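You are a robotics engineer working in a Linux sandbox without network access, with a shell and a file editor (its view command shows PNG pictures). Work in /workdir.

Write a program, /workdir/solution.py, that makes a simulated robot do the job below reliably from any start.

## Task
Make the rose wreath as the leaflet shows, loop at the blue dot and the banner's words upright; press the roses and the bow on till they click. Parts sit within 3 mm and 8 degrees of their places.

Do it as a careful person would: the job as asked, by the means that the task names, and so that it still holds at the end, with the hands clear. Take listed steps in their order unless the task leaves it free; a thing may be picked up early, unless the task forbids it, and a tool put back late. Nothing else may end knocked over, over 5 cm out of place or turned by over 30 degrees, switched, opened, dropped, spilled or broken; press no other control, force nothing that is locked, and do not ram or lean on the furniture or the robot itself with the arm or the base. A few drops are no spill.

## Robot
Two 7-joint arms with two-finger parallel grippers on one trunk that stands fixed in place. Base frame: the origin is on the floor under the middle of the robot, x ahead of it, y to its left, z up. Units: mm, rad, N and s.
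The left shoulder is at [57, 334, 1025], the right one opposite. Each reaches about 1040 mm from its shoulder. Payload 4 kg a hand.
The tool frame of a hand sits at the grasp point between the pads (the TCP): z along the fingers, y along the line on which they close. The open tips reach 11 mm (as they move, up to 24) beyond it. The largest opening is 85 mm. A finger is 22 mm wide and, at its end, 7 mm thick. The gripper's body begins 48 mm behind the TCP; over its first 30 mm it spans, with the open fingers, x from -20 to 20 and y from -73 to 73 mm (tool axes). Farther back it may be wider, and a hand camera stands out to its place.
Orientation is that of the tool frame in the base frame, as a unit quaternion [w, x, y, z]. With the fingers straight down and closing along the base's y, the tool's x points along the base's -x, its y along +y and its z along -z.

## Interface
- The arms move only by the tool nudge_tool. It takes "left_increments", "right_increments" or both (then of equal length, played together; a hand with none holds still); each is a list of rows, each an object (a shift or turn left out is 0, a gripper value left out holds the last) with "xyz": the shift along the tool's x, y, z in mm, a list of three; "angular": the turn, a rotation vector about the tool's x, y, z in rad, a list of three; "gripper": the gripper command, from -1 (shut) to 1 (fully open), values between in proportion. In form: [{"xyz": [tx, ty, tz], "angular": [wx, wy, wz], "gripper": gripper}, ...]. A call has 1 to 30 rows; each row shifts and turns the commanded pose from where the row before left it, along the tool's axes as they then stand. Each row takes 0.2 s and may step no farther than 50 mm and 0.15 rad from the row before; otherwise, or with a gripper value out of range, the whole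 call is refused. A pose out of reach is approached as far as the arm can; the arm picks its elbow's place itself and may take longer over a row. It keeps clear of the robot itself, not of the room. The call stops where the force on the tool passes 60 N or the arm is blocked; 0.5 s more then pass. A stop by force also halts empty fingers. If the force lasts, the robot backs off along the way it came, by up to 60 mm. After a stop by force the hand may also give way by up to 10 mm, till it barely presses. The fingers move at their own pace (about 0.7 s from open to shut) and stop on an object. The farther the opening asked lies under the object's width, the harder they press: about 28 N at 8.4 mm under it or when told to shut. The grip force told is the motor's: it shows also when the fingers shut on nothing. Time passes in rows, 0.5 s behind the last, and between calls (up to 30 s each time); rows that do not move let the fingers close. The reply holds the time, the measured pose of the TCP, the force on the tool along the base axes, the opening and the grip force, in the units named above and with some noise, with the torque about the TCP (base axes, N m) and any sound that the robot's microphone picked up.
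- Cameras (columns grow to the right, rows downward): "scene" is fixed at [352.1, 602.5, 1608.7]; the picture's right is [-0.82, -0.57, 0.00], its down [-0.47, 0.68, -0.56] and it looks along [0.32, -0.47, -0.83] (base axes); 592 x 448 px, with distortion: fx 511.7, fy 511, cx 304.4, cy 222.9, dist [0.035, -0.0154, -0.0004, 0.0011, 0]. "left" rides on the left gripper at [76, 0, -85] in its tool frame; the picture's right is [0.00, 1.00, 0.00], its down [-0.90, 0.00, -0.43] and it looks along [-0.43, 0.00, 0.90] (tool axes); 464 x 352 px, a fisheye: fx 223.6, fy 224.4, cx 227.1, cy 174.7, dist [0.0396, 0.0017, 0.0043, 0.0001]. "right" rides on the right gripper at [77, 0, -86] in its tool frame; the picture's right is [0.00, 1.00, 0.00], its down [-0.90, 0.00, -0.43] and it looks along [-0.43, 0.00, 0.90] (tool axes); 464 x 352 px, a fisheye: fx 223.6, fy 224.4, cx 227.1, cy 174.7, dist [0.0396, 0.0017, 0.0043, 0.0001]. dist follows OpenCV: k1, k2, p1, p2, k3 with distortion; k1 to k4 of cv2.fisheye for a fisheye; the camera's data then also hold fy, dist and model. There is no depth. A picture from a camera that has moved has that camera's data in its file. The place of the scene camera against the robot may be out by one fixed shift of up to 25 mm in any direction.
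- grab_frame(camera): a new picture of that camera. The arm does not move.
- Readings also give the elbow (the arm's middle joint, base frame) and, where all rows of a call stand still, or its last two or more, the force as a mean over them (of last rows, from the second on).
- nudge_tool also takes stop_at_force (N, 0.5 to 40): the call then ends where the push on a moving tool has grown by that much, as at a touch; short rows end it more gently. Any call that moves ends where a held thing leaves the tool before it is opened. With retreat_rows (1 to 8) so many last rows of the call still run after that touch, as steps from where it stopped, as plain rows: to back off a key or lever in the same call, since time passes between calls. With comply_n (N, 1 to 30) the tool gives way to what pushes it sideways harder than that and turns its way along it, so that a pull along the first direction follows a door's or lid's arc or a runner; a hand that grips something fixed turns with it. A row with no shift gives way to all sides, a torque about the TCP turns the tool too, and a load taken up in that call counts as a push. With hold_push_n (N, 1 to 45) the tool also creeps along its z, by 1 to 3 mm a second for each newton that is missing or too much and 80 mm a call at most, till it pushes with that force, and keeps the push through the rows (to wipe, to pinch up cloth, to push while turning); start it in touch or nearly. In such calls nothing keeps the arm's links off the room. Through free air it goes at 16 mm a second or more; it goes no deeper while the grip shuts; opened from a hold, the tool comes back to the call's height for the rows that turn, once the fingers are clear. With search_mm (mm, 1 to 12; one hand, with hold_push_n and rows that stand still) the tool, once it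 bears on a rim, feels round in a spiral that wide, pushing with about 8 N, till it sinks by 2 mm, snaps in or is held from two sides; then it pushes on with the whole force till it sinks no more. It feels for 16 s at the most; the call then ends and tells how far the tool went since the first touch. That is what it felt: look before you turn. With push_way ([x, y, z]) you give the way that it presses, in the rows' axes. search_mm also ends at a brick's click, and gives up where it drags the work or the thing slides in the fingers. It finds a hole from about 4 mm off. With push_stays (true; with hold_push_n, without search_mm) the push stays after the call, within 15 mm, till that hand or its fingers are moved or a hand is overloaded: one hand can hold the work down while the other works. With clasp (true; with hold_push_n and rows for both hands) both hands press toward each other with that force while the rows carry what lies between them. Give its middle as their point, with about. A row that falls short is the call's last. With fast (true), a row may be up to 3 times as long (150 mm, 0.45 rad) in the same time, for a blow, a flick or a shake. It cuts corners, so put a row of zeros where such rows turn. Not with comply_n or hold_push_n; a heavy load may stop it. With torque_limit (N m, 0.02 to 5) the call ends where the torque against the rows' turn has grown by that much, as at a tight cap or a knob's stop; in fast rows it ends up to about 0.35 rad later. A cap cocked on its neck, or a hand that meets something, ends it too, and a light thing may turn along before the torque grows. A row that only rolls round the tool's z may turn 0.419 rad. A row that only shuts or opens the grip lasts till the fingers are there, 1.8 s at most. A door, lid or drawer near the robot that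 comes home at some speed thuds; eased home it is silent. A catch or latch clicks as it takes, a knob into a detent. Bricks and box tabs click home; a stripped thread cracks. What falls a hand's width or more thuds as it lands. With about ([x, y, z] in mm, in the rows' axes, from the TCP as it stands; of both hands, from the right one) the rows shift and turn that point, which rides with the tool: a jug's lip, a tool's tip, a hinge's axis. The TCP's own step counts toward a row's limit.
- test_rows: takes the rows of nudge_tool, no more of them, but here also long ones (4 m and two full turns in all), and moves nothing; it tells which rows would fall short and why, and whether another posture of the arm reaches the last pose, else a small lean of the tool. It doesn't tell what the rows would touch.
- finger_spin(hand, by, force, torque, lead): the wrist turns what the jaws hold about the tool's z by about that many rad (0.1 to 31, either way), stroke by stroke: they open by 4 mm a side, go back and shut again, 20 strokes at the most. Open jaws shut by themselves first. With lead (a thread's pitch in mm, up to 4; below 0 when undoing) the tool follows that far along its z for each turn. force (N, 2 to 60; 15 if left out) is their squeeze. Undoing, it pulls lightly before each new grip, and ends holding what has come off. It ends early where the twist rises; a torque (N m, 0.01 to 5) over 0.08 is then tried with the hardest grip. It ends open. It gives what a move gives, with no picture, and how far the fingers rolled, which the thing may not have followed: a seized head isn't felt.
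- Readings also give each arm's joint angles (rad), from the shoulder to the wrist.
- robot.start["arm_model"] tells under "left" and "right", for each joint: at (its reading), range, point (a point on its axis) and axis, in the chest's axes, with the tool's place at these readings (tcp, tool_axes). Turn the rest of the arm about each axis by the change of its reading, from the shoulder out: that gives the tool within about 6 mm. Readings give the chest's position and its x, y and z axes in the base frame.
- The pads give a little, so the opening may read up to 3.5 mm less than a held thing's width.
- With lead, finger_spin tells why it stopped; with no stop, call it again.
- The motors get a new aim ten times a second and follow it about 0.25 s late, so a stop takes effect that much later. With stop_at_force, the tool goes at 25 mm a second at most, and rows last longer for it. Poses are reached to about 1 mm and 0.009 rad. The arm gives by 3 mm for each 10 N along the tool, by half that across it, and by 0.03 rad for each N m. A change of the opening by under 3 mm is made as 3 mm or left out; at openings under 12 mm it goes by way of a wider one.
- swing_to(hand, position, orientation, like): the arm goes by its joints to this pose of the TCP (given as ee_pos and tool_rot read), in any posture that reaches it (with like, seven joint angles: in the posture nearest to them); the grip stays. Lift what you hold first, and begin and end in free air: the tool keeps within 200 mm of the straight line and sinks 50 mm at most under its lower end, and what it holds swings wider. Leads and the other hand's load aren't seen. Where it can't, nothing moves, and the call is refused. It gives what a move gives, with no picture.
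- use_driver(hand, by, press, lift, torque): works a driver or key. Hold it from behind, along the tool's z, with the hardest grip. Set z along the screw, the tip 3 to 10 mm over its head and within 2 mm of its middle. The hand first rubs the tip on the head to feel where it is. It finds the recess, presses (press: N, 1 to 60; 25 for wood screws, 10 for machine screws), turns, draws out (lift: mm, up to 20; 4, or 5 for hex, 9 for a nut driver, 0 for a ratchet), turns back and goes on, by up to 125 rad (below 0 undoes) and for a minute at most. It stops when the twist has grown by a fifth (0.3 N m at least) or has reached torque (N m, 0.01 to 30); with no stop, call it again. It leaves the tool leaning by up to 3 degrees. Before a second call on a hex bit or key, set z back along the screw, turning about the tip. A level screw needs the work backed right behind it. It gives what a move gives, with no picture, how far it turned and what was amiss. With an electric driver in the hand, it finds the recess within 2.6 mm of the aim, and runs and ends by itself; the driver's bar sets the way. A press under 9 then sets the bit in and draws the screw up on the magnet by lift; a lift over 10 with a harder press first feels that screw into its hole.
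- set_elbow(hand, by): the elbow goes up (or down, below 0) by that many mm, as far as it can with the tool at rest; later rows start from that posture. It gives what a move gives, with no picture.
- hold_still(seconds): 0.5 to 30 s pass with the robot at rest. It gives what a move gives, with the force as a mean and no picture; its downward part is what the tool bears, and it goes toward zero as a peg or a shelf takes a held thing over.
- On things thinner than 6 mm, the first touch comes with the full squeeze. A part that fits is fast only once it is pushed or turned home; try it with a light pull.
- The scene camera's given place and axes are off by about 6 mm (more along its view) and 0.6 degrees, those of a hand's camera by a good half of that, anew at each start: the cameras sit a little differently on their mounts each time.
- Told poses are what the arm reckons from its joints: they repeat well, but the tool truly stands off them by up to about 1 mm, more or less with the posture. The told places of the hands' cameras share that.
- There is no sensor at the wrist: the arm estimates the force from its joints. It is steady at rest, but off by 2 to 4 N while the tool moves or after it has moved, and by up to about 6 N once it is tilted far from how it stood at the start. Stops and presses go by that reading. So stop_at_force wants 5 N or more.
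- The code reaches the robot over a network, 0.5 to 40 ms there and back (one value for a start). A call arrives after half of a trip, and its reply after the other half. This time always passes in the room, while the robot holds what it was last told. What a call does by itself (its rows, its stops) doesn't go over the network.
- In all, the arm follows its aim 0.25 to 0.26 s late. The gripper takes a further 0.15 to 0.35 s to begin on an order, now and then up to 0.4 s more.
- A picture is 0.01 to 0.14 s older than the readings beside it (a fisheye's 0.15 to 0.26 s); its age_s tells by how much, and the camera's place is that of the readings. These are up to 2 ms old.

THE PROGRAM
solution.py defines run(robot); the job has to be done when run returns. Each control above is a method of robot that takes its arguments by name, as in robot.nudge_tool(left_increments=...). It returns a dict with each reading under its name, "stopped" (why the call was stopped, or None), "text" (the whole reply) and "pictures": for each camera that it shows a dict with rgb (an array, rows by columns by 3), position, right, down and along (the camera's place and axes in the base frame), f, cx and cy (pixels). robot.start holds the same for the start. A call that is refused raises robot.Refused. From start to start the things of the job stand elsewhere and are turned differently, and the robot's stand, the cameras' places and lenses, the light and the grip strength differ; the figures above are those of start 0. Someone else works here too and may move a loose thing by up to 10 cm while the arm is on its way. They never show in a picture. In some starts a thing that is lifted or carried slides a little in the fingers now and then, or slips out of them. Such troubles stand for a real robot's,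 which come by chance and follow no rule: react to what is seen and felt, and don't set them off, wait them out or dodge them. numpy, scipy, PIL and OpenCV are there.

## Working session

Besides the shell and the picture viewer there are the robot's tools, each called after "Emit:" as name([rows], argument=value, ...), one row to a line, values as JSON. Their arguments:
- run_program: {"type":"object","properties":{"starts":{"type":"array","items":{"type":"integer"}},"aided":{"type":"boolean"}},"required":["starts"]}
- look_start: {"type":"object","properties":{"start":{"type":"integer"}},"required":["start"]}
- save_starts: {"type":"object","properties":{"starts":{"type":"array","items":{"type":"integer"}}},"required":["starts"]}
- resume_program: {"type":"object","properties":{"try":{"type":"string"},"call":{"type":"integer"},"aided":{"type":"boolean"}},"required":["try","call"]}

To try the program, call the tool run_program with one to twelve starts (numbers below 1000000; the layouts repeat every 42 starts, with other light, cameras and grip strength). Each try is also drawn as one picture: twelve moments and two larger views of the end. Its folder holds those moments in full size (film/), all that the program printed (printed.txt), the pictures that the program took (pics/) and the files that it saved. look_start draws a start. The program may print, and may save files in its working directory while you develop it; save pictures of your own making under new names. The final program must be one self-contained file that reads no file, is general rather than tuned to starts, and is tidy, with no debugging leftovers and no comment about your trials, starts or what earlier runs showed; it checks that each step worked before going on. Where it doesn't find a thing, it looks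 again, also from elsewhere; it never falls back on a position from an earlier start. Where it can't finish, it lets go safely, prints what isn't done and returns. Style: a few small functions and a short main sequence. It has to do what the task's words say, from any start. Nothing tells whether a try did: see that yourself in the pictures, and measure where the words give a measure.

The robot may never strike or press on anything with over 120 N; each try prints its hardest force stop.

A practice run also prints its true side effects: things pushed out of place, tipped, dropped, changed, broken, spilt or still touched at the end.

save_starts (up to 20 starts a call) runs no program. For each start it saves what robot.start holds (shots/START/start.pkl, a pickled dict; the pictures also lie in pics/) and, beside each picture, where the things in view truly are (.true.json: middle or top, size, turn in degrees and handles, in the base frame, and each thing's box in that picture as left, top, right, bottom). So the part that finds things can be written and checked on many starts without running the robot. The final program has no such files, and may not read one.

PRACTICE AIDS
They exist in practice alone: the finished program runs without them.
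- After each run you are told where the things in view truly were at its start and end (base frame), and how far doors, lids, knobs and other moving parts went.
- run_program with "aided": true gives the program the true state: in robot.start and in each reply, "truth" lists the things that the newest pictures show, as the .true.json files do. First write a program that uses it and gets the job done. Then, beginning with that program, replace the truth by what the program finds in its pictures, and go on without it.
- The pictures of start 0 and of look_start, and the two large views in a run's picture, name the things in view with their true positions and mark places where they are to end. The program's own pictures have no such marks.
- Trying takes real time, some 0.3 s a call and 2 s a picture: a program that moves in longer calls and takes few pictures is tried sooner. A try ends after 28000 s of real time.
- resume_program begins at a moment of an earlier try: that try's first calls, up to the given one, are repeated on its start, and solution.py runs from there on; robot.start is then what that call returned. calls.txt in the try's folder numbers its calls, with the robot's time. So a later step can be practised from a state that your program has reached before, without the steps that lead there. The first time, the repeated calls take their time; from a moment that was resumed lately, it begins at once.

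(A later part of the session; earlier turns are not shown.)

```bash
cd /workdir && wc -l p/*.py hooks.py && cat hooks.py && cat p/1_base.py p/2_view.py p/3_kinds.py
```

```text
  106 p/1_base.py
  132 p/2_view.py
   82 p/3_kinds.py
  170 p/4_fit.py
  140 p/5_hoop.py
  175 p/6_arm.py
  684 p/7_job.py
   15 p/9_main.py
   65 hooks.py
 1569 total


# ---- development hooks
import pickle, sys, traceback
_LOG=open('log.txt','w'); _REC=[]; _R=[None]; _N=[0]; _T=[0]
def _f(a):
    if isinstance(a,np.ndarray) and a.shape==(4,4):
        return '<%.1f %.1f %.1f|%.1f %.1f %.1f>'%(*a[:3,3],*Rotation.from_matrix(a[:3,:3]).as_euler('ZYX',degrees=True))
    if isinstance(a,np.ndarray) and a.ndim: return '['+' '.join('%.1f'%v for v in a.ravel())+']'
    if isinstance(a,(float,np.floating,np.ndarray)): return '%.2f'%a
    return str(a)
def note(*a): _LOG.write('c%d '%_N[0]+' '.join(map(_f,a))+'\n'); _LOG.flush()
_print=print
def print(*a): _print(*a); note('!!',*a)
class _Robot:
    def __init__(s,r): s.r=r; s.start=r.start; s.Refused=r.Refused; s.pic=0
    def __getattr__(s,n):
        def f(**k):
            _N[0]+=1; r=getattr(s.r,n)(**k); _R[0]=r; _T[0]=r.get('time',_T[0])
            if n!='grab_frame' and n!='test_rows' and (r.get('stopped') or 'heard' in r or 'out of reach' in r['text']): note('   event',r.get('stopped'),r.get('heard'),('OOR '+' '.join(l for l in r['text'].split('\n') if 'out of reach' in l)[:400]+str(r['left_joint angles'])+str(r['right_joint angles']))*('out of reach' in r['text']))
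            return r
        return f
_VIEWS=[]
_look=Arm.look
def look(s):
    v=_look(s); v.n=len(_VIEWS); p=_R[0]['pictures'][s.side]
    _VIEWS.append(dict(pic=dict(p,rgb=cv2.imencode('.png',p['rgb'])[1]),opening=v.opening,error=s.error,gains=s.gains,side=s.side,truth=_R[0].get('truth'),call=_N[0])); note('   view',v.n,s.side,v.tool[:3,3],s.angles(v.tool)); return v
Arm.look=look
_fit=fit
def fit(kind,views,pose,slack,*a):
    r=_fit(kind,views,pose,slack,*a); _REC.append((sys._getframe(1).f_code.co_name,kind.name,[v.n for v in views],pose,slack,r,_N[0])); return r
_fh=fit_hoop
def fit_hoop(views,hoop,*a,**k):
    r=_fh(views,hoop,*a,**k); note('hoop',[v.n for v in views],r[0],r[1]); return r
_put=put_on
def put_on(bench,kind,peg):
    note('=====',kind.name,peg,'t',_T[0]); _B[0]=bench; _put(bench,kind,peg)
_B=[None]
_run=run
import os
DROP=0.0
LIFT=0.7
ONLY=(LOOP,LEAF)
if ONLY: STEPS[:]=[s for s in STEPS if s[0] in ONLY or s[0] is BANNER]
_lifted=set()
_dice=np.random.default_rng()
_play=Arm.play
def play(s,rows,**k):
    fn=sys._getframe(2).f_code.co_name, sys._getframe(3).f_code.co_name
    if DROP and fn==('travel','line_up') and len(rows)>8 and s.holding() and _dice.random()<DROP:
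        n=int(_dice.integers(max(2,len(rows)//3),len(rows)-1)); op=float(s.read('opening'))+14
        rows=[dict(r) for r in rows[:n+1]]; rows[max(0,n-2)]['gripper']=op/42.5-1
        _play(s,rows); s.pose=s.measured(); s.reply=dict(s.reply,stopped='TEST DROP'); return False
    if LIFT and sys._getframe(1).f_code.co_name=='go' and fn[0]=='take' and s.holding() and _B[0].done and len(_B[0].done) not in _lifted:
        _lifted.add(len(_B[0].done))
        if _dice.random()<LIFT:
            op=float(s.read('opening'))+14; d=_dice.normal(0,7,2).tolist()
            _play(s,rows[:-2]+[{'xyz':d+[0.]},{},{'gripper':op/42.5-1},{},{}]); s.pose=s.measured(); s.reply=dict(s.reply,stopped='TEST DROP'); return False
    return _play(s,rows,**k)
Arm.play=play
def run(robot):
    try: _run(_Robot(robot))
    except Exception: _print(traceback.format_exc()[-900:]); note('!! CRASH',traceback.format_exc())
    note('end t',_T[0])
    pickle.dump(dict(views=_VIEWS,fits=_REC,sky=_B[0] and _B[0].skyline.height,hoop=_B[0] and _B[0].hoop),open('rec.pkl','wb'))
from contextlib import suppress
from copy import deepcopy
from functools import cache
from itertools import product

import cv2
import numpy as np
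from scipy import ndimage
from scipy.optimize import least_squares
from scipy.spatial import KDTree
from scipy.spatial.transform import Rotation

TABLE, BOARD, HOOP_TOP, PEG_TOP = 750., 756., 760., 780.5
HOOP_OUT, HOOP_IN, PEG_CIRCLE, DOT = 114., 70.8, 92., 11.7
SHOULDER = {'left': np.array([60., 330., 1025.]), 'right': np.array([60., -330., 1025.])}
UP = np.array([0., 0., 1.])
DOWN = np.diag([-1., 1., -1.])
ELBOW_UP = [-.4, .5, -.9, 1.5, .4, 1.4, 2.5]
CAMERA_AT = np.array([76.8, 0., -85.5])
CAMERA_AXES = Rotation.from_euler('zy', [90, -25.485], degrees=True).as_matrix()


class Trouble(Exception):
    """A step did not go as expected."""


# ---------------------------------------------------------------- geometry

def frame(at=(0, 0, 0), axes=np.eye(3)):
    pose = np.eye(4)
    pose[:3, :3], pose[:3, 3] = axes, at
    return pose


def turn(axis, degrees):
    i, j = {'x': (1, 2), 'y': (2, 0), 'z': (0, 1)}[axis]
    c, s = np.cos(np.radians(degrees)), np.sin(np.radians(degrees))
    pose = np.eye(4)
    pose[[i, i, j, j], [i, j, i, j]] = c, -s, s, c
    return pose


def carry(pose, points):
    return points @ np.swapaxes(pose[..., :3, :3], -1, -2) + (pose[:3, 3] if pose.ndim == 2 else pose[..., None, :3, 3])


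def raised(pose, by):
    return frame(by * UP) @ pose


def tool_pose(at, heading, tilt=0, lean=0):
    """Fingers down, turned to a heading, tilted about their closing line and leant across it."""
    return frame(at) @ turn('z', heading) @ turn('y', -tilt) @ turn('x', lean) @ frame(axes=DOWN)


def unit(degrees):
    a = np.radians(degrees)
    return np.stack([np.cos(a), np.sin(a), 0 * a], -1)


def heading_of(v):
    return np.degrees(np.arctan2(v[..., 1], v[..., 0]))


def slant_of(pose):
    return np.degrees(np.arccos(np.clip(pose[..., 2, 2], -1, 1)))


def wrapped(degrees, period=360):
    return (degrees + period / 2) % period - period / 2


def angle_between(a, b):
    return np.degrees(np.arccos(np.clip(((a * b)[..., :3, :3].sum((-1, -2)) - 1) / 2, -1, 1)))


def apart(a, b):
    return np.linalg.norm((np.asarray(a) - b)[..., :2], axis=-1)


def box(xs, ys, zs):
    return np.array(list(product(xs, ys, zs)), float)


def lathe(*rings):
    return np.concatenate([r * unit(np.arange(0, 360, 20.)) + z * UP for r, z in rings])


def level_grid(low, high, z, step):
    x, y = np.meshgrid(np.arange(low[0], high[0], step), np.arange(low[1], high[1], step), indexing='ij')
    return np.stack([x, y, np.full_like(x, z)], -1)


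def tip_reach(opening):
    return np.interp(opening, [0, 16, 30, 44, 60, 85], [24.1, 24.3, 23.6, 22.1, 18.9, 10.8])


def finger_pieces(opening):
    """Convex pieces that hold the fingers, in the tool frame."""
    y, z = opening / 2, tip_reach(opening)
    one = [box((-11, 11), (y, y + 7), (z - 38, z)),
           np.r_[box((-8, 8), (y + 6, y + 12), (z - 7,)), box((-13, 13), (y + 4, y + 19), (z - 44,))],
           np.r_[box((-15, 15), (y + 3, y + 36), (z - 46,)), box((-19, 19), (7, 52 + y / 2), (-72,))]]
    return one + [piece * [1, -1, 1] for piece in one]


# ---------------------------------------------------------------- pictures

def ramp(value, low, high):
    return np.clip((value - low) / (high - low), 0, 1)


def fill(image, pixels, value):
    cv2.fillConvexPoly(image, cv2.convexHull(np.int32(pixels * 16)), value, cv2.LINE_8, 4)


class View:
    """One picture of a hand camera, with the means to go between pixels and places."""

    def __init__(self, picture, opening):
        self.raw = picture['rgb'].astype(np.float32)
        self.focal = np.array([picture['f'], picture['fy']])
        self.centre = np.array([picture['cx'], picture['cy']])
        self.dist, self.opening = picture['dist'], opening
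        axes = np.array([picture['right'], picture['down'], picture['along']]).T
        self.tool = frame(picture['position'], Rotation.from_matrix(axes @ CAMERA_AXES.T).as_matrix()) @ frame(-CAMERA_AT)
        self.correct(np.zeros(6), np.ones(3))

    def mount(self, error):
        """Applies the error of the camera's mount: three shifts in mm and three turns in 1/100 rad."""
        self.at = carry(self.tool, CAMERA_AT + error[:3])
        self.axes = self.tool[:3, :3] @ Rotation.from_rotvec(error[3:] / 100).as_matrix() @ CAMERA_AXES
        return self

    def correct(self, error, gains):
        self.mount(error)
        self.rgb, self.masks, self.taken = self.raw * np.float32(gains), {}, {}
        v, u = np.indices(self.raw.shape[:2])
        hidden = np.uint8((np.hypot(u - self.centre[0], v - self.centre[1]) > 240) | (v > 305))
        for piece in finger_pieces(self.opening):
            fill(hidden, self.pixels(carry(self.tool, piece)), 1)
        hidden[[0, -1]] = hidden[:, [0, -1]] = 1
        self.open = np.float32(1 - cv2.dilate(hidden, np.ones((5, 5))))
        self.bare = self.open.copy()
        return self

    def stretch(self, angle):
        return np.polyval([*self.dist[::-1], 1], angle * angle)

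    def pixels(self, points):
        q = (points - self.at) @ self.axes
        r = np.hypot(q[..., :1], q[..., 1:2]) + 1e-9
        angle = np.minimum(np.arctan2(r, q[..., 2:]), 1.5)
        return self.centre + self.focal * q[..., :2] * angle * self.stretch(angle) / r

    def on_level(self, pixels, z):
        q = (pixels - self.centre) / self.focal
        angle = r = np.hypot(q[..., :1], q[..., 1:]) + 1e-9
        for _ in range(5):
            angle = r / self.stretch(angle)
        ray = np.concatenate([q / r * np.sin(angle), np.cos(angle)], -1) @ self.axes.T
        return self.at + ray * (z - self.at[2]) / ray[..., 2:]

    def sample(self, image, points):
        uv = np.float32(self.pixels(points))
        flat = uv.reshape(-1, uv.shape[-2], 2)
        return cv2.remap(image, flat[..., 0], flat[..., 1], cv2.INTER_LINEAR).reshape(uv.shape[:-1] + image.shape[2:])

    def ignore(self, colour, points):
        fill(self.taken.setdefault(colour, np.zeros_like(self.open)), self.pixels(points), 1)

    def disregard(self, kind, pose):
        """Marks where a known part shows, so that it is not taken for another part or for the hoop."""
        points = carry(pose, kind.points)
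        for span, index in kind.spans:
            if index is not None:
                self.ignore(kind.colours[index % 2], points[span])
                fill(self.bare, self.pixels(points[span]), 0)
        return self

    def clear(self, colour):
        """Where a colour can tell something of a loose part."""
        return self.open * (1 - cv2.dilate(self.taken.get(colour, 0 * self.open), disc(7)))

    def mask(self, colour):
        """How much each pixel has of a colour, from 0 to 1."""
        if colour not in self.masks:
            red, green, blue = np.moveaxis(cv2.GaussianBlur(self.rgb, (0, 0), .7), -1, 0)
            light = red + green + blue + 6
            self.masks[colour] = np.float32(COLOURS[colour]((red - green) / light, (blue - green) / light, np.log(light)))
        return self.masks[colour]


def disc(size):
    return cv2.getStructuringElement(cv2.MORPH_ELLIPSE, (size, size))


def closed(image, kernel):
    return cv2.morphologyEx(image, cv2.MORPH_CLOSE, kernel)


def opened(image, kernel):
    return cv2.morphologyEx(image, cv2.MORPH_OPEN, kernel)


def clutter(*shares):
    """Coloured things, and small pale ones on the board."""
    board, coloured = COLOURS['board'](*shares), np.max([COLOURS[colour](*shares) for colour in ('green', 'blue', 'yellow', 'reddish')], 0)
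    return (1 - board) * closed(np.maximum(board, coloured), disc(25))


def white_petals(a, b, light):
    """They have the table's hue, but are full of edges, and either amid the board or dark and with fine folds."""
    hue = COLOURS['pale'](a, b, light)
    edges = cv2.erode(closed(cv2.GaussianBlur(np.hypot(*np.gradient(light)), (0, 0), 1), disc(15)), disc(5))
    folds = hue * ramp(closed(light, disc(9)) - light, .02, .06)
    dark = ramp(light - np.percentile(light, 90), -.2, -.5) * cv2.dilate(opened(closed(folds, disc(13)), disc(11)), disc(7))
    amid = closed(opened(COLOURS['board'](a, b, light), disc(7)), np.ones((61, 61)))
    return opened(closed(hue * ramp(edges, .012, .028) * np.maximum(dark, amid), disc(5)), disc(7))


# a and b are the shares by which red and blue exceed green, light is the logarithm of the brightness
COLOURS = {
    'green': lambda a, b, light: ramp(a, .01, -.08) * ramp(b, -.03, -.07),
    'blue': lambda a, b, light: ramp(b - a, -.04, .12) * ramp(b, -.08, -.03),
    'yellow': lambda a, b, light: ramp(b, -.13, -.21) * ramp(a, 0, .04),
    'reddish': lambda a, b, light: ramp(a + b, .02, .09) * ramp(a, .03, .07),
    'deep red': lambda a, b, light: ramp(a, .26, .34),
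    'white': white_petals,
    'pale': lambda a, b, light: ramp(a - b, .21, .15) * ramp(abs(a - .04), .07, .04) * ramp(b, -.03, -.05),
    'even': lambda a, b, light: ramp(cv2.dilate(np.hypot(*np.gradient(light)), disc(3)), .04, .015),
    'paper': lambda a, b, light: ramp(b, -.055, -.038) * ramp(a, -.05, -.02) * ramp(a, .10, .06),
    'table': lambda a, b, light: ramp(a - b, .18, .15) * ramp(light - np.percentile(light, 90), -1., -.8),
    'board': lambda a, b, light: ramp(abs(a - .13), .06, .04) * ramp(abs(b + .12), .055, .04),
    'clutter': clutter,
}


# ---------------------------------------------------------------- the parts

class Kind:
    """A sort of part. Its frame has the origin under its hole, z up and y along the line on which the fingers close.

    pieces: convex point sets, each with the index of its colour (None for a hole)
    period: the turn after which it looks the same; headings: the turns at which it can be held or put on
    contact, depth: how high it is held and how far the finger tips go past that
    gap, squeeze: the opening to come down with, and the widest and narrowest one to close to
    give: a tilt and a lean of the hand against the part that are still comfortable
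    seat, twist: its height on the wreath and its turn from the peg's radius; top: where it is pressed, if it clicks
    rolls: by how many degrees it is apt to be off level about its x
    """

    def __init__(self, name, colours, pieces, *, period, headings, contact, depth, gap, squeeze, give, seat, twist,
                 top=None, rolls=6):
        self.name, self.colours, self.period, self.headings = name, colours, period, headings
        self.contact, self.depth, self.gap, self.squeeze, self.give = contact * UP, depth, gap, squeeze, give
        self.seat, self.twist, self.top, self.rolls = seat, twist, top, rolls
        self.points = np.concatenate([points for points, _ in pieces])
        self.middle = (self.points.min(0) + self.points.max(0)) / 2
        ends = np.cumsum([0] + [len(points) for points, _ in pieces])
        self.spans = [(slice(a, b), index) for a, b, (_, index) in zip(ends, ends[1:], pieces)]

    def footprint(self, heading, step):
        """The part seen from above, on a grid of that step."""
        half = int(np.abs(self.points).max() / step) + 6
        image = np.zeros((2 * half + 1,) * 2, np.uint8)
        for span, index in self.spans:
            if index in (0, 2):
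                fill(image, carry(turn('z', heading), self.points[span])[:, 1::-1] / step + half, 1)
        return image


def banner_pieces():
    strips = [(box((x, x + 20.5), (-14, 14), (0, 3)), 0) for x in np.arange(-102.5, 102, 20.5)]
    return strips + [(lathe((3.5, 1.5)) + (x, 0, 0), None) for x in (-90.6, 90.6)]


def loop_pieces():
    ring = [np.array([r * unit(a + b) + (32.6, 0, z) for b in (0, 30) for r in (8, 13.1) for z in (.7, 2.7)]) for a in range(0, 360, 30)]
    return [(points, 0) for points in [lathe((7.7, 0), (7.7, 10.6)), box((6, 22), (-5, 5), (.7, 2.7))] + ring]


def leaf_pieces():
    blade = np.array([(x, side * y, 6.4) for x, y in ((6, 2), (18.4, 10.8), (28.2, 8.7), (40, 0)) for side in (-1, 1)])
    return [(lathe((7.5, 0), (7.5, 7.4)), 0), (blade, 0), (blade * [-1, 1, 1], 0)]


def rose_pieces():
    petal = np.array([r * unit(a) + 26.1 * UP for r, a in ((10, 0), (24.5, 9), (24.5, -9), (21.9, 28), (21.9, -28))] + [(9, 0, 12)])
    outside = [lathe((13.5, 10.3), (20.5, 26))] + [carry(turn('z', a), petal) for a in range(0, 360, 72)]
    return [(lathe((6.8, 0), (6.8, 10.3)), 1), (lathe((20.5, 26), (19.5, 28.5), (11.6, 33.1)), 0)] + [(points, 2) for points in outside]


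def bow_pieces():
    t = np.linspace(0, np.pi, 9)
    edge = np.c_[29.6 * np.sin(t), 4.5 + 7.1 * np.sin(t), 15.8 + 9.3 * np.sin(2 * t) * np.abs(np.sin(t)) ** 1.2]
    half = [np.r_[edge[i:i + 2], edge[i:i + 2] * [1, -1, 1]] for i in range(8)]
    half.append(carry(turn('z', 23), np.r_[box((-5, 6), (0,), (11.6,)), box((-5, 6), (-34,), (7.7,))]))
    ribbon = half + [points * [-1, 1, 1] for points in half] + [box((-5.6, 5.6), (-7.2, 7.2), (11, 22.6))]
    return [(lathe((6.8, 0), (6.8, 10.3)), 1)] + [(points, 0) for points in ribbon]


BANNER = Kind('banner', ['paper'], banner_pieces(), period=180, headings=[0], contact=1.5, depth=6, gap=45, squeeze=[26],
              give=(14, 3), seat=760, twist=-90, rolls=.5)
LOOP = Kind('loop', ['blue'], loop_pieces(), period=360, headings=[0], contact=6.5, depth=4.5, gap=30, squeeze=[0],
            give=(14, 3), seat=760, twist=0)
LEAF = Kind('leaf pair', ['green'], leaf_pieces(), period=180, headings=[0, 180], contact=4.5, depth=3.5, gap=30, squeeze=[0],
            give=(14, 3), seat=763, twist=20)
BOW = Kind('bow', ['blue', 'green'], bow_pieces(), period=360, headings=[0], contact=18, depth=5, gap=34, squeeze=[20, 12],
           give=(12, 5), seat=772, twist=-90, top=25)
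WHITE, PINK, YELLOW, RED = ROSES = [
    Kind(name + ' rose', [colour, 'green'], rose_pieces(), period=72, headings=range(0, 360, 15), contact=28, depth=16, gap=58,
         squeeze=[42.8, 36], give=(25, 0), seat=772, twist=0, top=35.5)
    for name, colour in (('white', 'white'), ('pink', 'reddish'), ('yellow', 'yellow'), ('red', 'reddish'))]

# The leaflet's steps; pegs count anticlockwise from the blue dot.
STEPS = ([(BANNER, 0), (LOOP, 0)] + [(LEAF, peg) for peg in range(1, 9)]
         + [(WHITE, 1), (WHITE, 6), (PINK, 2), (PINK, 5), (YELLOW, 3), (YELLOW, 8), (RED, 4), (RED, 7), (BOW, 0)])
```

```bash
cd /workdir && cat p/4_fit.py p/5_hoop.py
```

```text
# ---------------------------------------------------------------- finding parts in pictures

class Patch:
    """The piece of a picture round a part, to be compared with the part's outline."""

    def __init__(self, view, kind, pose, margin=16):
        self.view, self.kind = view, kind
        uv = view.pixels(carry(pose, kind.points))
        self.low = np.clip(uv.min(0) - margin, 0, np.subtract(view.open.shape[::-1], 24)).astype(int)
        high = np.maximum(uv.max(0) + margin, self.low + 16).astype(int)
        window = np.s_[self.low[1]:high[1], self.low[0]:high[0]]
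        self.weight = np.dstack([view.clear(colour)[window] * weight for colour, weight in zip(kind.colours, (1, 1.7))])
        self.seen = np.dstack([view.mask(colour)[window] for colour in kind.colours])
        self.pale, self.even = view.mask('pale')[window], view.mask('even')[window]

    def drawn(self, pose):
        """The part's colours at a pose, and where its smooth outside shows."""
        points = carry(pose, self.kind.points)
        uv = (self.view.pixels(points) - self.low) * 3 + 1
        distance = np.linalg.norm(points - self.view.at, axis=1)
        image = np.zeros((*np.multiply(self.pale.shape, 3), 3), np.uint8)
        for span, index in sorted(self.kind.spans, key=lambda piece: 0 if piece[1] is None else -distance[piece[0]].mean()):
            fill(image, uv[span], (255 * (index in (0, 2)), 255 * (index == 1), 255 * (index == 2)))
        small = cv2.GaussianBlur(np.float32(cv2.resize(image, self.pale.shape[::-1], interpolation=cv2.INTER_AREA)) / 255, (0, 0), .8)
        return small[..., :self.seen.shape[2]], small[..., 2]

    def difference(self, drawn, outside):
        """The outside of a white rose has the table's colour, so anything pale may be that, but its outline has to be on an edge."""
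        if self.kind is not WHITE:
            return (drawn - self.seen) * self.weight
        bloom, stalk = np.moveaxis(drawn, -1, 0)
        wrong = bloom - np.maximum(self.seen[..., 0], .8 * outside * self.pale)
        return np.dstack([np.maximum(wrong, .5 * wrong), stalk - self.seen[..., 1], 8 * bloom * (1 - bloom) * self.even]) * self.weight[..., [0, 1, 0]]

    def residual(self, pose, blur):
        return cv2.GaussianBlur(self.difference(*self.drawn(pose)), (0, 0), blur).ravel()

    def misfit(self, *poses):
        """How much of the part and its near surroundings disagrees with the picture, as a share of the part."""
        drawn, outside = (np.max(images, 0) for images in zip(*map(self.drawn, poses)))
        near = cv2.dilate(drawn.sum(-1), np.ones((13, 13)))[..., None] > .5
        return ((self.difference(drawn, outside) ** 2 * near).sum() + 30) / ((drawn * self.weight).sum() + 30)


def fit(kind, views, pose, slack, blurs=(3, 3, 1.5, 1.5, 1.5, .7, .7, .7)):
    """Moves a pose till the part's outline matches the views; slack is how far off it may be, in mm and degrees about its axes."""
    patches = [Patch(view, kind, pose) for view in views]
    stiffness = 8 / np.square(slack)

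    def posed(x):
        return pose @ frame(kind.contact + x[:3], Rotation.from_rotvec(np.radians(x[3:])).as_matrix()) @ frame(-kind.contact)

    def residual(x, blur):
        sunk = max(0, TABLE - 2 - carry(posed(x), kind.points)[:, 2].min())
        return np.concatenate([patch.residual(posed(x), blur) for patch in patches] + [[2 * len(views) * sunk]])

    x = np.zeros(6)
    for count, blur in enumerate(blurs):
        steps = np.array([.7, .7, .9, 2, 2, 1.5]) * (-1) ** count
        now = residual(x, blur)
        slope = np.array([(residual(x + step, blur) - now) for step in np.diag(steps)]) / steps[:, None]
        x -= np.clip(np.linalg.solve(slope @ slope.T + np.diag(stiffness), slope @ now + stiffness * x), -5 * abs(steps), 5 * abs(steps))
    return posed(x), max(patch.misfit(posed(x)) for patch in patches)


def drift(before, after, pixel):
    """By how many pixels the pattern round a pixel has moved between two pictures, and how alike they are there."""
    def pattern(view, size):
        light = np.log(cv2.getRectSubPix(view.raw.sum(-1), (size, size), tuple(map(float, pixel))) + 20)
        return np.tanh(15 * (cv2.GaussianBlur(light, (0, 0), 1) - cv2.GaussianBlur(light, (0, 0), 2.5)))

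    _, likeness, _, at = cv2.minMaxLoc(cv2.matchTemplate(pattern(after, 65), pattern(before, 45), cv2.TM_CCOEFF_NORMED))
    return apart(at, 10), likeness


def overlay(views, colour, grid):
    """A colour's map on a level grid, taken mostly from the views that look straight down on each place."""
    total, weights = 0, 1e-9
    for view in views:
        weight = view.sample(view.clear(colour), grid) * (100 / np.linalg.norm(grid - view.at, axis=-1)) ** 5
        total, weights = total + weight * view.sample(view.mask(colour), grid), weights + weight
    return np.float32(total / weights)


def sightings(kind, views, centre, reach, step=3.):
    """Rough poses at which the views show something like the part, the likeliest first."""
    grid = level_grid(centre - reach - 110, centre + reach + 110, BOARD + 8 + .6 * kind.contact[2], step)
    seen = overlay(views, kind.colours[0], grid)
    if kind is WHITE:  # of one that lies on its side, little but the stalk may stand out
        seen = np.maximum(seen, .4 * cv2.dilate(opened(overlay(views, 'green', grid), disc(3)), disc(int(36 / step))))
    headings = np.arange(0, kind.period, 6 if kind is BANNER else 12)
    scores = []
    for heading in headings:
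        inside = kind.footprint(heading, step)
        around = cv2.dilate(inside, np.ones((7, 7))) - inside
        scores.append(cv2.filter2D(seen, -1, inside / inside.sum() - around / around.sum()))
    score, best = np.max(scores, 0), np.argmax(scores, 0)
    peaks = (score == ndimage.maximum_filter(score, int(50 / step))) & (score > .18) & (np.abs(grid - centre)[..., :2].max(-1) < reach)
    if kind in (PINK, RED):
        peaks &= (cv2.blur(overlay(views, 'deep red', grid), (7, 7)) > .5 * cv2.blur(seen, (7, 7))) == (kind is RED)
    found = []
    for i, j in np.argwhere(peaks)[np.argsort(-score[peaks])]:
        peak = np.zeros_like(seen)
        peak[i, j] = 1
        covered = cv2.dilate(peak, kind.footprint(headings[best[i, j]], step)[::-1, ::-1])
        if seen[covered > 0].mean() > .7 * score[i, j]:  # else it is mostly a part that has been found already
            found.append(frame([*grid[i, j, :2], BOARD + (0 if kind.top else 8)]) @ turn('z', headings[best[i, j]]))
            seen *= 1 - cv2.dilate(covered, disc(5))
    return found


def clutter_round(kind, views, pose):
    """Points on whatever else shows round a part, such as the pins of the board; they rise toward the middle of each patch."""
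    grid = level_grid(pose[:3, 3] - 80, pose[:3, 3] + 80, BOARD + 7, 2.)
    votes = 0
    for view in views:
        free = cv2.erode(deepcopy(view).disregard(kind, pose).bare, disc(7))
        votes = votes + view.sample(free * (cv2.dilate(view.mask('clutter'), disc(3)) - .45), grid)
    inside = ndimage.distance_transform_edt(closed(np.uint8(votes > .3), disc(3)))
    return (grid + 3 * np.clip(inside - 2, 0, 2)[..., None] * UP)[(inside > 0) & (inside < 4.5)]


def tipped_roses(views, near):
    """The ways in which a rose can lie on its side with its stalk at the greenest spot near a place."""
    grid = level_grid(near - 40, near + 40, BOARD + 4, 1.)
    green = cv2.GaussianBlur(overlay(views, 'green', grid), (0, 0), 4)
    stalk = grid[np.unravel_index(green.argmax(), green.shape)]
    return [frame(stalk) @ turn('z', heading) @ turn('y', 60) @ frame(-4 * UP) for heading in range(0, 360, 10)]


def distinct(poses, axes):
    """Leaves out each pose whose axes point nearly as those of an earlier one."""
    kept = []
    for pose in poses:
        if all((pose * other)[:3, axes].sum(0).min() < .96 for other in kept):
            kept.append(pose)
    return kept


def identify(kind, views, pose):
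    """Tries a part in all orientations about a rough pose; gives the pose that suits the views best, and its misfit."""
    pose, _ = fit(kind, views, pose, (10, 10, 20, 6, 6, 20), (5, 4, 4, 3, 3, 2))
    patches = [Patch(view, kind, pose, 40) for view in views]
    guesses = [frame(carry(pose, kind.middle), axes) @ frame(-kind.middle) for axes in Rotation.random(900, 0).as_matrix()]
    guesses += tipped_roses(views, carry(pose, kind.middle)) if kind in ROSES else []
    guesses.sort(key=lambda guess: sum(np.square(patch.residual(guess, 4)).sum() for patch in patches))
    guesses = distinct(guesses[:200], [2] if kind in ROSES else [0, 2])
    guesses[14:] = [pose, pose @ frame(kind.middle) @ turn('x', 180) @ frame(-kind.middle)]
    tries = [fit(kind, views, guess, (8, 8, 8, 20, 20, 20), (4, 3, 3, 2, 2, 1.5, 1.5)) for guess in guesses]
    note('tries', *sorted({(round(float(m), 3), int(slant_of(p))) for p, m in tries})[:8])
    afloat = [max(0, carry(pose, kind.points)[:, 2].min() - BOARD - 1) * (kind in ROSES) for pose, _ in tries]
    return tries[np.argmin([misfit + slant_of(pose) / 20000 + by / 150 for (pose, misfit), by in zip(tries, afloat)])]


def untangle(kind, views, pose):
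    """Explains what shows about a pose as two parts lying across each other; gives their poses, the upper first, and the misfit."""
    level = frame(pose[:3, 3]) @ turn('z', heading_of(pose[:3, 0]))
    guesses = [level @ frame([x, y, 0]) @ turn('z', by) for x, y, by in product(range(-48, 49, 6), range(-30, 31, 5), range(0, 180, 12))]
    patch = Patch(views[0], kind, pose, 70)
    seen = (patch.seen * patch.weight)[::2, ::2].ravel()
    drawn = np.array([(patch.drawn(guess)[0] * patch.weight)[::2, ::2].ravel() for guess in guesses])
    inside = np.argsort(drawn @ (1 - seen) / (drawn.sum(1) + 1))[:150]
    errors = [np.square(np.maximum(drawn[index], drawn[inside]) - seen).sum(1) for index in inside]
    pair = [guesses[inside[index]] for index in np.unravel_index(np.argmin(errors), np.shape(errors))]
    for _ in range(6):
        rest = [deepcopy(view).disregard(kind, pair[0]) for view in views]
        pair = [fit(kind, rest, pair[1], (5, 5, 6, 8, 8, 10), (3, 2, 1.5, 1.5))[0], pair[0]]
    return sorted(pair, key=lambda part: -part[2, 3]), max(Patch(view, kind, pose, 70).misfit(*pair) for view in views)


# ---------------------------------------------------------------- the hoop and the room round it

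def hoop_pose(x):
    return frame([x[0], x[1], 0]) @ turn('z', x[2])


def place_of(hoop, kind, peg):
    """Where a part belongs on the wreath."""
    radius = PEG_CIRCLE * np.cos(np.radians(80)) if kind is BANNER else PEG_CIRCLE
    return hoop_pose(hoop) @ turn('z', 40 * peg) @ frame([radius, 0, kind.seat]) @ turn('z', kind.twist)


def spot_hoop(views):
    """Rough place of the hoop: where an outer and an inner circle of edges lie, turned to where the band is bluest."""
    grid = level_grid((330, -420), (980, 420), HOOP_TOP - 2, 3.)
    k = level_grid((-126, -126), (127, 127), 0, 3.)
    r = apart(k, 0) + 1e-6
    ring = np.exp(-(r - HOOP_OUT) ** 2 / 18) / HOOP_OUT - np.exp(-(r - HOOP_IN) ** 2 / 18) / HOOP_IN
    ring /= np.abs(ring).sum()
    score = 0
    for view in views:
        gx, gy = np.gradient(cv2.GaussianBlur(np.log(view.sample(view.raw, grid)[..., 2] + 10), (0, 0), 1))
        size = np.hypot(gx, gy) + .03
        score = score + cv2.filter2D(gx / size, -1, ring * k[..., 0] / r) + cv2.filter2D(gy / size, -1, ring * k[..., 1] / r)
    centre = grid[np.unravel_index(score.argmax(), score.shape)]
    band = centre + np.linspace(82, 102, 6)[:, None, None] * unit(np.arange(360.))
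    blueness = 0
    for view in views:
        red, _, blue = np.moveaxis(view.sample(view.raw, band) + 10, -1, 0)
        blueness = blueness + (view.sample(view.open, band) * np.maximum(0, np.log(blue / red))).mean(0)
    return np.r_[centre[:2], ndimage.gaussian_filter1d(blueness, 5, mode='wrap').argmax()], score.max() / len(views)


def hoop_circles(hoop):
    centre = np.r_[hoop[:2], HOOP_TOP]
    return (centre, HOOP_OUT), (centre, HOOP_IN), (centre + (PEG_CIRCLE + .7) * unit(hoop[2]), DOT)


def edge_pixels(view, centre, radius, reach):
    """Pixels on the outline of the hoop or of the blue dot, near where it is expected; their heights; and pixels per mm there."""
    out = unit(np.arange(0, 360, 6 if radius == DOT else 2))
    rim = centre + radius * out
    out = -out if radius == HOOP_IN else out
    if radius != DOT:
        rim[((view.at - rim) * out).sum(1) > 0, 2] = TABLE
    steps = np.arange(-reach - 2, reach + 2.1, .25)
    along = np.cross(out, UP)[:, None, None] * np.linspace(-1, 1, 5)[:, None, None] * min(1.5, radius / 15)
    colour = view.sample(view.rgb, rim[:, None, None] + out[:, None, None] * steps[:, None] + along).mean(1) + 3
    red, green, blue = np.moveaxis(colour, -1, 0)
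    level = (red - blue) / colour.sum(-1) if radius == DOT else blue / blue.mean(1, keepdims=True)
    slope = ndimage.gaussian_filter1d(level, 2, axis=1, order=1)
    row, peak = np.arange(len(out)), slope[:, 8:-8].argmax(1) + 8
    a, b, c = (slope[row, peak + i] for i in (-1, 0, 1))
    found = rim + out * (steps[peak] + .25 * np.clip(.5 * (a - c) / (a - 2 * b + c - 1e-9), -1, 1))[:, None]
    inside, outside = (np.log(colour[row, peak + i] / green[row, peak + i, None]) for i in (-8, 8))
    good = (b > .01) & (b >= np.maximum(a, c)) & (view.sample(view.bare, found) > .9)
    if radius == DOT:
        good &= (inside[:, 2] > inside[:, 0]) & (outside[:, 0] > outside[:, 2])
    else:
        good &= (abs(inside[:, 0] - .2) < .15) & (outside[:, 2] > inside[:, 2] + .08) & (outside[:, 2] < -.12)
    found -= .7 * out * (found[:, 2:] == TABLE)  # the width of the shadow at the foot
    pixels = view.pixels(found)
    return pixels[good], found[good, 2:], apart(view.pixels(found + out), pixels)[good]


def fit_hoop(views, hoop, reaches, calibrate=False):
    """Fits the hoop's x, y and turn to its edges, and with calibrate also the camera's mount. Tells how many edge points agree."""
    x = np.r_[hoop, np.zeros(6 * calibrate)]
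    slack = np.array([5, 5, 1, 6, 6, 6, 1.5, 1.5, 1.5])[:len(x)]

    def gaps(x):
        seen = [view.mount(x[3:]) if calibrate else view for view in views]
        return np.concatenate([(apart(view.on_level(pixels, z), centre) - radius) * scale for view, found in zip(seen, edges)
                               for (pixels, z, scale), (centre, radius) in zip(found, hoop_circles(x))])

    for reach in reaches:
        edges = [[edge_pixels(view, *circle, reach) for circle in hoop_circles(x)] for view in views]
        before = np.r_[x[:3], np.zeros(6 * calibrate)]
        x = least_squares(lambda x: np.r_[gaps(x), (x - before) / slack], x, loss='soft_l1', f_scale=.5).x
        agreeing = (abs(gaps(x)) < .8).sum()
    return x, agreeing


def spot_peg(view, tip, ground, base):
    """Where the tip of a free peg shows, near where it is expected; None if it does not.

    The peg rises from that height, out of a pale or blue disc of radius base, or else out of a collar or the banner.
    """
    grid = level_grid(tip - 30, tip + 30, PEG_TOP, .25)
    k = level_grid((-22, -22), (22.1, 22.1), 0, .25)
    foot = (view.at - tip) * (PEG_TOP - ground) / (view.at[2] - ground)
    shaft = np.min([apart(k, share * foot) for share in np.linspace(0, 1, 11)], 0) < 3
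    red, green, blue = np.moveaxis(np.log(view.sample(view.rgb, grid) + 5), -1, 0)
    if base:
        beyond = apart(k, foot) * (view.at[2] - ground) / (view.at[2] - PEG_TOP) - base
        inside, around = (abs(beyond + 1.5) < 1.5) & ~shaft, (abs(beyond - 1.5) < 1.5) & ~shaft
        image = 2 * blue - 1.4 * red
    else:
        inside, around = shaft, (apart(k, foot) < 6) & ~shaft
        image = np.clip(2 * red - green - blue, -.2, .5) * .7 + .3 * red * (ground > 765)
    score = cv2.filter2D(image, -1, inside / inside.sum() - around / around.sum())
    score[apart(grid, tip) > 9] = 0
    found = grid[np.unravel_index(score.argmax(), score.shape)]
    note('peg', found - tip, score.max(), foot)
    return found if score.max() > (.33 if ground > 765 else .18) else None


def white_balance(views, hoop):
    """Gains that give the hoop's band its known colour."""
    band = np.r_[hoop[:2], HOOP_TOP] + np.array([80, 105.])[:, None, None] * unit(np.arange(0, 360, 6.))
    colours = np.concatenate([view.sample(view.raw, band)[view.sample(view.open, band) > .9] for view in views]) + 1
    return np.exp([.17, 0, -.41] - np.median(np.log(colours / colours[:, 1:2]), 0))


class Skyline:
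    """How high pale things such as the leaflet may stand: lines of sight that end on bare wood vote for free air."""

    LOW, STEP, LEVELS = np.array([150., -850.]), 8., np.arange(TABLE, 1000, 10)

    def __init__(self):
        self.grid = level_grid(self.LOW, (1100, 850), 0, self.STEP)
        self.votes = np.zeros(self.grid.shape[:2] + self.LEVELS.shape)
        self.height = np.where(self.grid[..., 0] < 400, TABLE, 1040.)

    def carve(self, view):
        pale = cv2.blur(view.mask('paper'), (5, 5))
        labels, _ = ndimage.label(opened(np.uint8((pale < .5) & (view.open > 0)), np.ones((21, 21))))
        vote = np.float32(np.where((labels > 0) & (np.bincount(labels.ravel()) > 6000)[labels], 1, -.5 * pale * view.open))
        for level, z in enumerate(self.LEVELS[self.LEVELS < view.at[2] - 40]):
            self.votes[..., level] += view.sample(vote, self.grid + z * UP)
        free = (self.votes > 0) & (ndimage.minimum_filter1d(self.votes, 7, origin=-3) >= 0) | (self.grid[..., :1] < 400)
        height = np.where(free.any(-1), self.LEVELS[free.argmax(-1)], 1040.)
        # what could not be seen past is taken to rise steeply, like the leaflet
        self.height = np.minimum(height, 795 + 2.75 * self.STEP * ndimage.distance_transform_edt(height > 795))

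    def at(self, points):
        index = np.clip(np.round((points[..., :2] - self.LOW) / self.STEP), 0, np.subtract(self.height.shape, 1)).astype(int)
        return self.height[index[..., 0], index[..., 1]]
```

```bash
cd /workdir && cat p/6_arm.py p/9_main.py
```

```text
# ---------------------------------------------------------------- the arms

def hand_points(opening):
    """Points on the outside of the hand and its camera, in the tool frame."""
    y, z = opening / 2, tip_reach(opening)
    return np.r_[box((-11, 11), (-y - 8, y + 8), (z,)), box((-11, 11), (-y - 14, y + 14), (z - 20,)),
                 box((-15, 15), (-y - 34, y + 34), (z - 46,)), box((-20, 20), (-58 - y / 3, 58 + y / 3), (-55,)),
                 box((-42, 42), (-35, 35), (-90, -170, -300)), box((60, 100), (-22, 22), (-66,))]


def clash(tools, opening, obstacles):
    """By how many mm some points reach into the way of the fingers, for each pose of the tool."""
    x, y, z = np.moveaxis((obstacles - tools[:, None, :3, 3]) @ tools[:, :3, :3], -1, 0)
    behind = tip_reach(opening) - z
    return np.min([13 + .1 * behind - abs(x), opening / 2 + 9 + .55 * behind - abs(y), behind + 1], 0).max(1, initial=0)


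class Arm:
    def __init__(self, robot, side, skyline):
        self.robot, self.side, self.skyline, self.reply = robot, side, skyline, robot.start
        self.sign = 1 if side == 'left' else -1
        self.error, self.gains = np.zeros(6), np.ones(3)
        self.pose = self.measured()
        self.clicked, self.held, self.gap, self.taken_from, self.at_grip = False, None, 85, None, None
        self.survey, self.close_up, self.leads, self.board = [], [], {}, None

    def read(self, name):
        return np.array(self.reply[f'{self.side}_{name}'], float)

    def measured(self):
        return frame(self.read('ee_pos'), Rotation.from_quat(np.roll(self.read('tool_rot'), -1)).as_matrix())

    def wrist(self, pose):
        return pose[..., :3, 3] - 309.5 * pose[..., :3, 2] - SHOULDER[self.side]

    def roll(self, pose):
        """The heading against the arm's own direction, counted so that the last joint works from 25 to 280 degrees."""
        across = pose[..., :3, 1]
        return (self.sign * (heading_of(across) - 90 - heading_of(self.wrist(pose))) + 27) % 360 - 27

    def heading(self, pose):
        return heading_of(self.wrist(pose)) + self.sign * self.roll(pose)

    def angles(self, pose):
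        """The tool's spin, counted the way round that the wrist allows, and its slant about the base's x and y; in degrees."""
        slant = Rotation.align_vectors(-pose[:3, 2], UP)[0]
        spin = heading_of(slant.inv().apply(-pose[:3, 0]))
        return np.r_[self.heading(pose) + wrapped(spin - self.heading(pose)), slant.as_rotvec(degrees=True)[:2]]

    def strain(self, poses, opening, others=(), own=None):
        """How awkward poses are, for reach and for what stands round them; over about 10 is not to be tried."""
        reach = np.linalg.norm(self.wrist(poses) + 30 * UP, axis=-1)
        cost = np.maximum(0, reach - 700) ** 2 / 60 + np.maximum(0, 400 - reach) / 10
        cost += np.maximum(0, abs(self.roll(poses) - 152) - 120) ** 2 / 15 + (slant_of(poses) - 180) ** 2 / 500
        points = carry(poses, hand_points(opening))
        ground = self.skyline.at(points) + 4
        if own is not None:
            ground[apart(points, own) < 42] = TABLE
        for other in others:
            ground = np.maximum(ground, other[2] - 6 * np.maximum(0, apart(points, other) - 25))
        sunk = np.maximum(ground, TABLE + 25) - points[..., 2]
        sunk[..., :8] = np.where(ground > TABLE + 25, sunk, 0)[..., :8]
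        return cost + np.minimum(np.maximum(0, sunk).max(-1), 60) / 2

    def play(self, rows, **options):
        for first in range(0, len(rows), 30):
            self.reply = self.robot.nudge_tool(**{self.side + '_increments': rows[first:first + 30]}, **options)
            self.clicked |= 'snap' in str(self.reply.get('heard'))
            if self.reply['stopped'] or 'out of reach' in self.reply['text']:
                self.pose = self.measured()
            if self.reply['stopped']:
                return False
        return True

    def rows(self, pose, step=45.):
        """Rows along a straight line, turning the way round that the wrist allows."""
        first, last = np.r_[self.pose[:3, 3], self.angles(self.pose)], np.r_[pose[:3, 3], self.angles(pose)]
        count = int(max(np.linalg.norm((last - first)[:3]) / step, abs(last - first)[3:].sum() / 8)) + 1
        way = [frame(x[:3], Rotation.from_rotvec([*x[4:], 0], degrees=True).as_matrix()) @ tool_pose([0, 0, 0], x[3])
               for x in np.linspace(first, last, count + 1)]
        self.pose = pose
        return [{'xyz': step[:3, 3].tolist(), 'angular': Rotation.from_matrix(step[:3, :3]).as_rotvec().tolist()}
                for step in (np.linalg.inv(a) @ b for a, b in zip(way, way[1:]))]

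    def go(self, *way, step=45., **options):
        """Goes through poses in free air and makes sure that it got there."""
        if not self.play([row for pose in way for row in self.rows(pose, step)] + [{}, {}], **options):
            raise Trouble(f'the {self.side} arm was stopped: {self.reply["stopped"]}')
        measured = self.measured()
        if np.linalg.norm((measured - way[-1])[:3, 3]) > 5 or angle_between(measured, way[-1]) > 3:
            self.pose = measured
            raise Trouble(f'the {self.side} arm did not get to {way[-1][:3, 3].round()}')
        turned = Rotation.from_matrix(measured[:3, :3] @ self.pose[:3, :3].T).as_rotvec()
        self.pose = frame((.7 * self.pose + .3 * measured)[:3, 3], Rotation.from_rotvec(.3 * turned).as_matrix() @ self.pose[:3, :3])

    def swing(self, ahead, out):
        """Goes high over a place on its own side by the joints, into the posture from which the wrist turns farthest."""
        pose = tool_pose([ahead, out * self.sign, 1000], 15 * self.sign)
        turned = np.roll(Rotation.from_matrix(pose[:3, :3]).as_quat(), 1)
        with suppress(self.robot.Refused):
            self.reply = self.robot.swing_to(hand=self.side, position=pose[:3, 3].tolist(), orientation=turned.tolist(), like=ELBOW_UP)
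            self.pose = self.measured()
        note('swung', self.read('joint angles'))
        self.travel(pose)

    def untwist(self):
        """A steep slant of the hand can leave the wrist bent the wrong way, where it soon comes to its stops."""
        if self.read('joint angles')[5] < 0:
            with suppress(Trouble):
                self.travel(tool_pose([500, 330 * self.sign, 1000], self.heading(self.pose)), 950)
            self.swing(520, 300)

    def settle(self, pose):
        """Goes to a pose close by and takes out what the joints leave over."""
        for _ in range(3):
            self.go(pose, step=10)
            if apart(self.read('ee_pos'), pose[:3, 3]) < .4:
                break
            self.pose = frame(self.read('ee_pos'), self.pose[:3, :3])

    def travel(self, pose, height=875.):
        """Up, across at a height of the TCP, and down."""
        way = []
        for end in (self.pose, pose):
            if end[2, 3] < height:
                over = raised(end, height - end[2, 3])
                wrist = self.wrist(over)
                way.append(frame(-max(0, np.linalg.norm(wrist) - 722) * unit(heading_of(wrist))) @ over)
        self.go(*way, pose)

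    def feel(self, pose, force, step=5.):
        """Moves gently toward a pose; tells whether it got there without meeting that force."""
        return self.play(self.rows(pose, step) + [{}], stop_at_force=force)

    def grip(self, opening):
        self.play([{'gripper': opening / 42.5 - 1}, {}])

    def pinch(self, opening, least):
        """Feels for a brittle part, each time from wider and a little farther, and grips it firmly only from a light touch."""
        self.grip(opening)
        while self.read('grasp_force') < 4 and opening > least:
            note('pinch', opening, self.read('opening'), self.read('grasp_force'))
            touching = self.read('grasp_force') > .45
            if not touching:
                self.grip(opening + 4)
            opening -= 3.05 if touching else .6
            self.grip(opening)

    def holding(self):
        return self.read('grasp_force') > 2 and self.read('opening') > 3

    def look(self):
        picture = self.robot.grab_frame(camera=self.side)['pictures'][self.side]
        return View(picture, float(self.read('opening'))).correct(self.error, self.gains)

    def look_at(self, target, distance, heading=None, aside=0, ahead=-.17):
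        """Takes a picture of a place from above, at about that heading if one is given; None if it is out of reach."""
        self.untwist()
        heading = self.heading(self.pose) if heading is None else heading
        eyes = [CAMERA_AT + distance * np.array(way) for way in ((ahead, aside, .985), (-.45, aside, .92), (-.45, aside, 1.15))]
        options = [(tool_pose(target, heading + by, tilt) @ frame(-eye), abs(by) / 60 + 3 * rank)
                   for rank, eye in enumerate(eyes) for by in range(-180, 180, 15) for tilt in (0, 10, 20, 30)]
        poses, costs = map(np.array, zip(*options))
        costs += self.strain(poses, self.read('opening'))
        if costs.min() > 16:
            return None
        self.travel(poses[costs.argmin()])
        view = self.look()
        self.skyline.carve(view)
        return view

    def park(self):
        self.travel(tool_pose([420, 450 * self.sign, 1000], 45 * self.sign), 920)


def run(robot):
    bench = Bench(robot)
    try:
        find_hoop(bench)
        draw_hoop_near(bench)
        for arm in (bench.right, bench.left):
            calibrate(bench, arm)
        for kind, peg in STEPS:
            put_on(bench, kind, peg)
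    except (Trouble, robot.Refused) as trouble:
        print(f'Stopped: {trouble}.')
        print('Not done:', ', '.join(f'{kind.name} on peg {peg}' for kind, peg in STEPS[len(bench.done):]))
    for arm in bench.arms:
        with suppress(Trouble, robot.Refused):
            arm.park()
```

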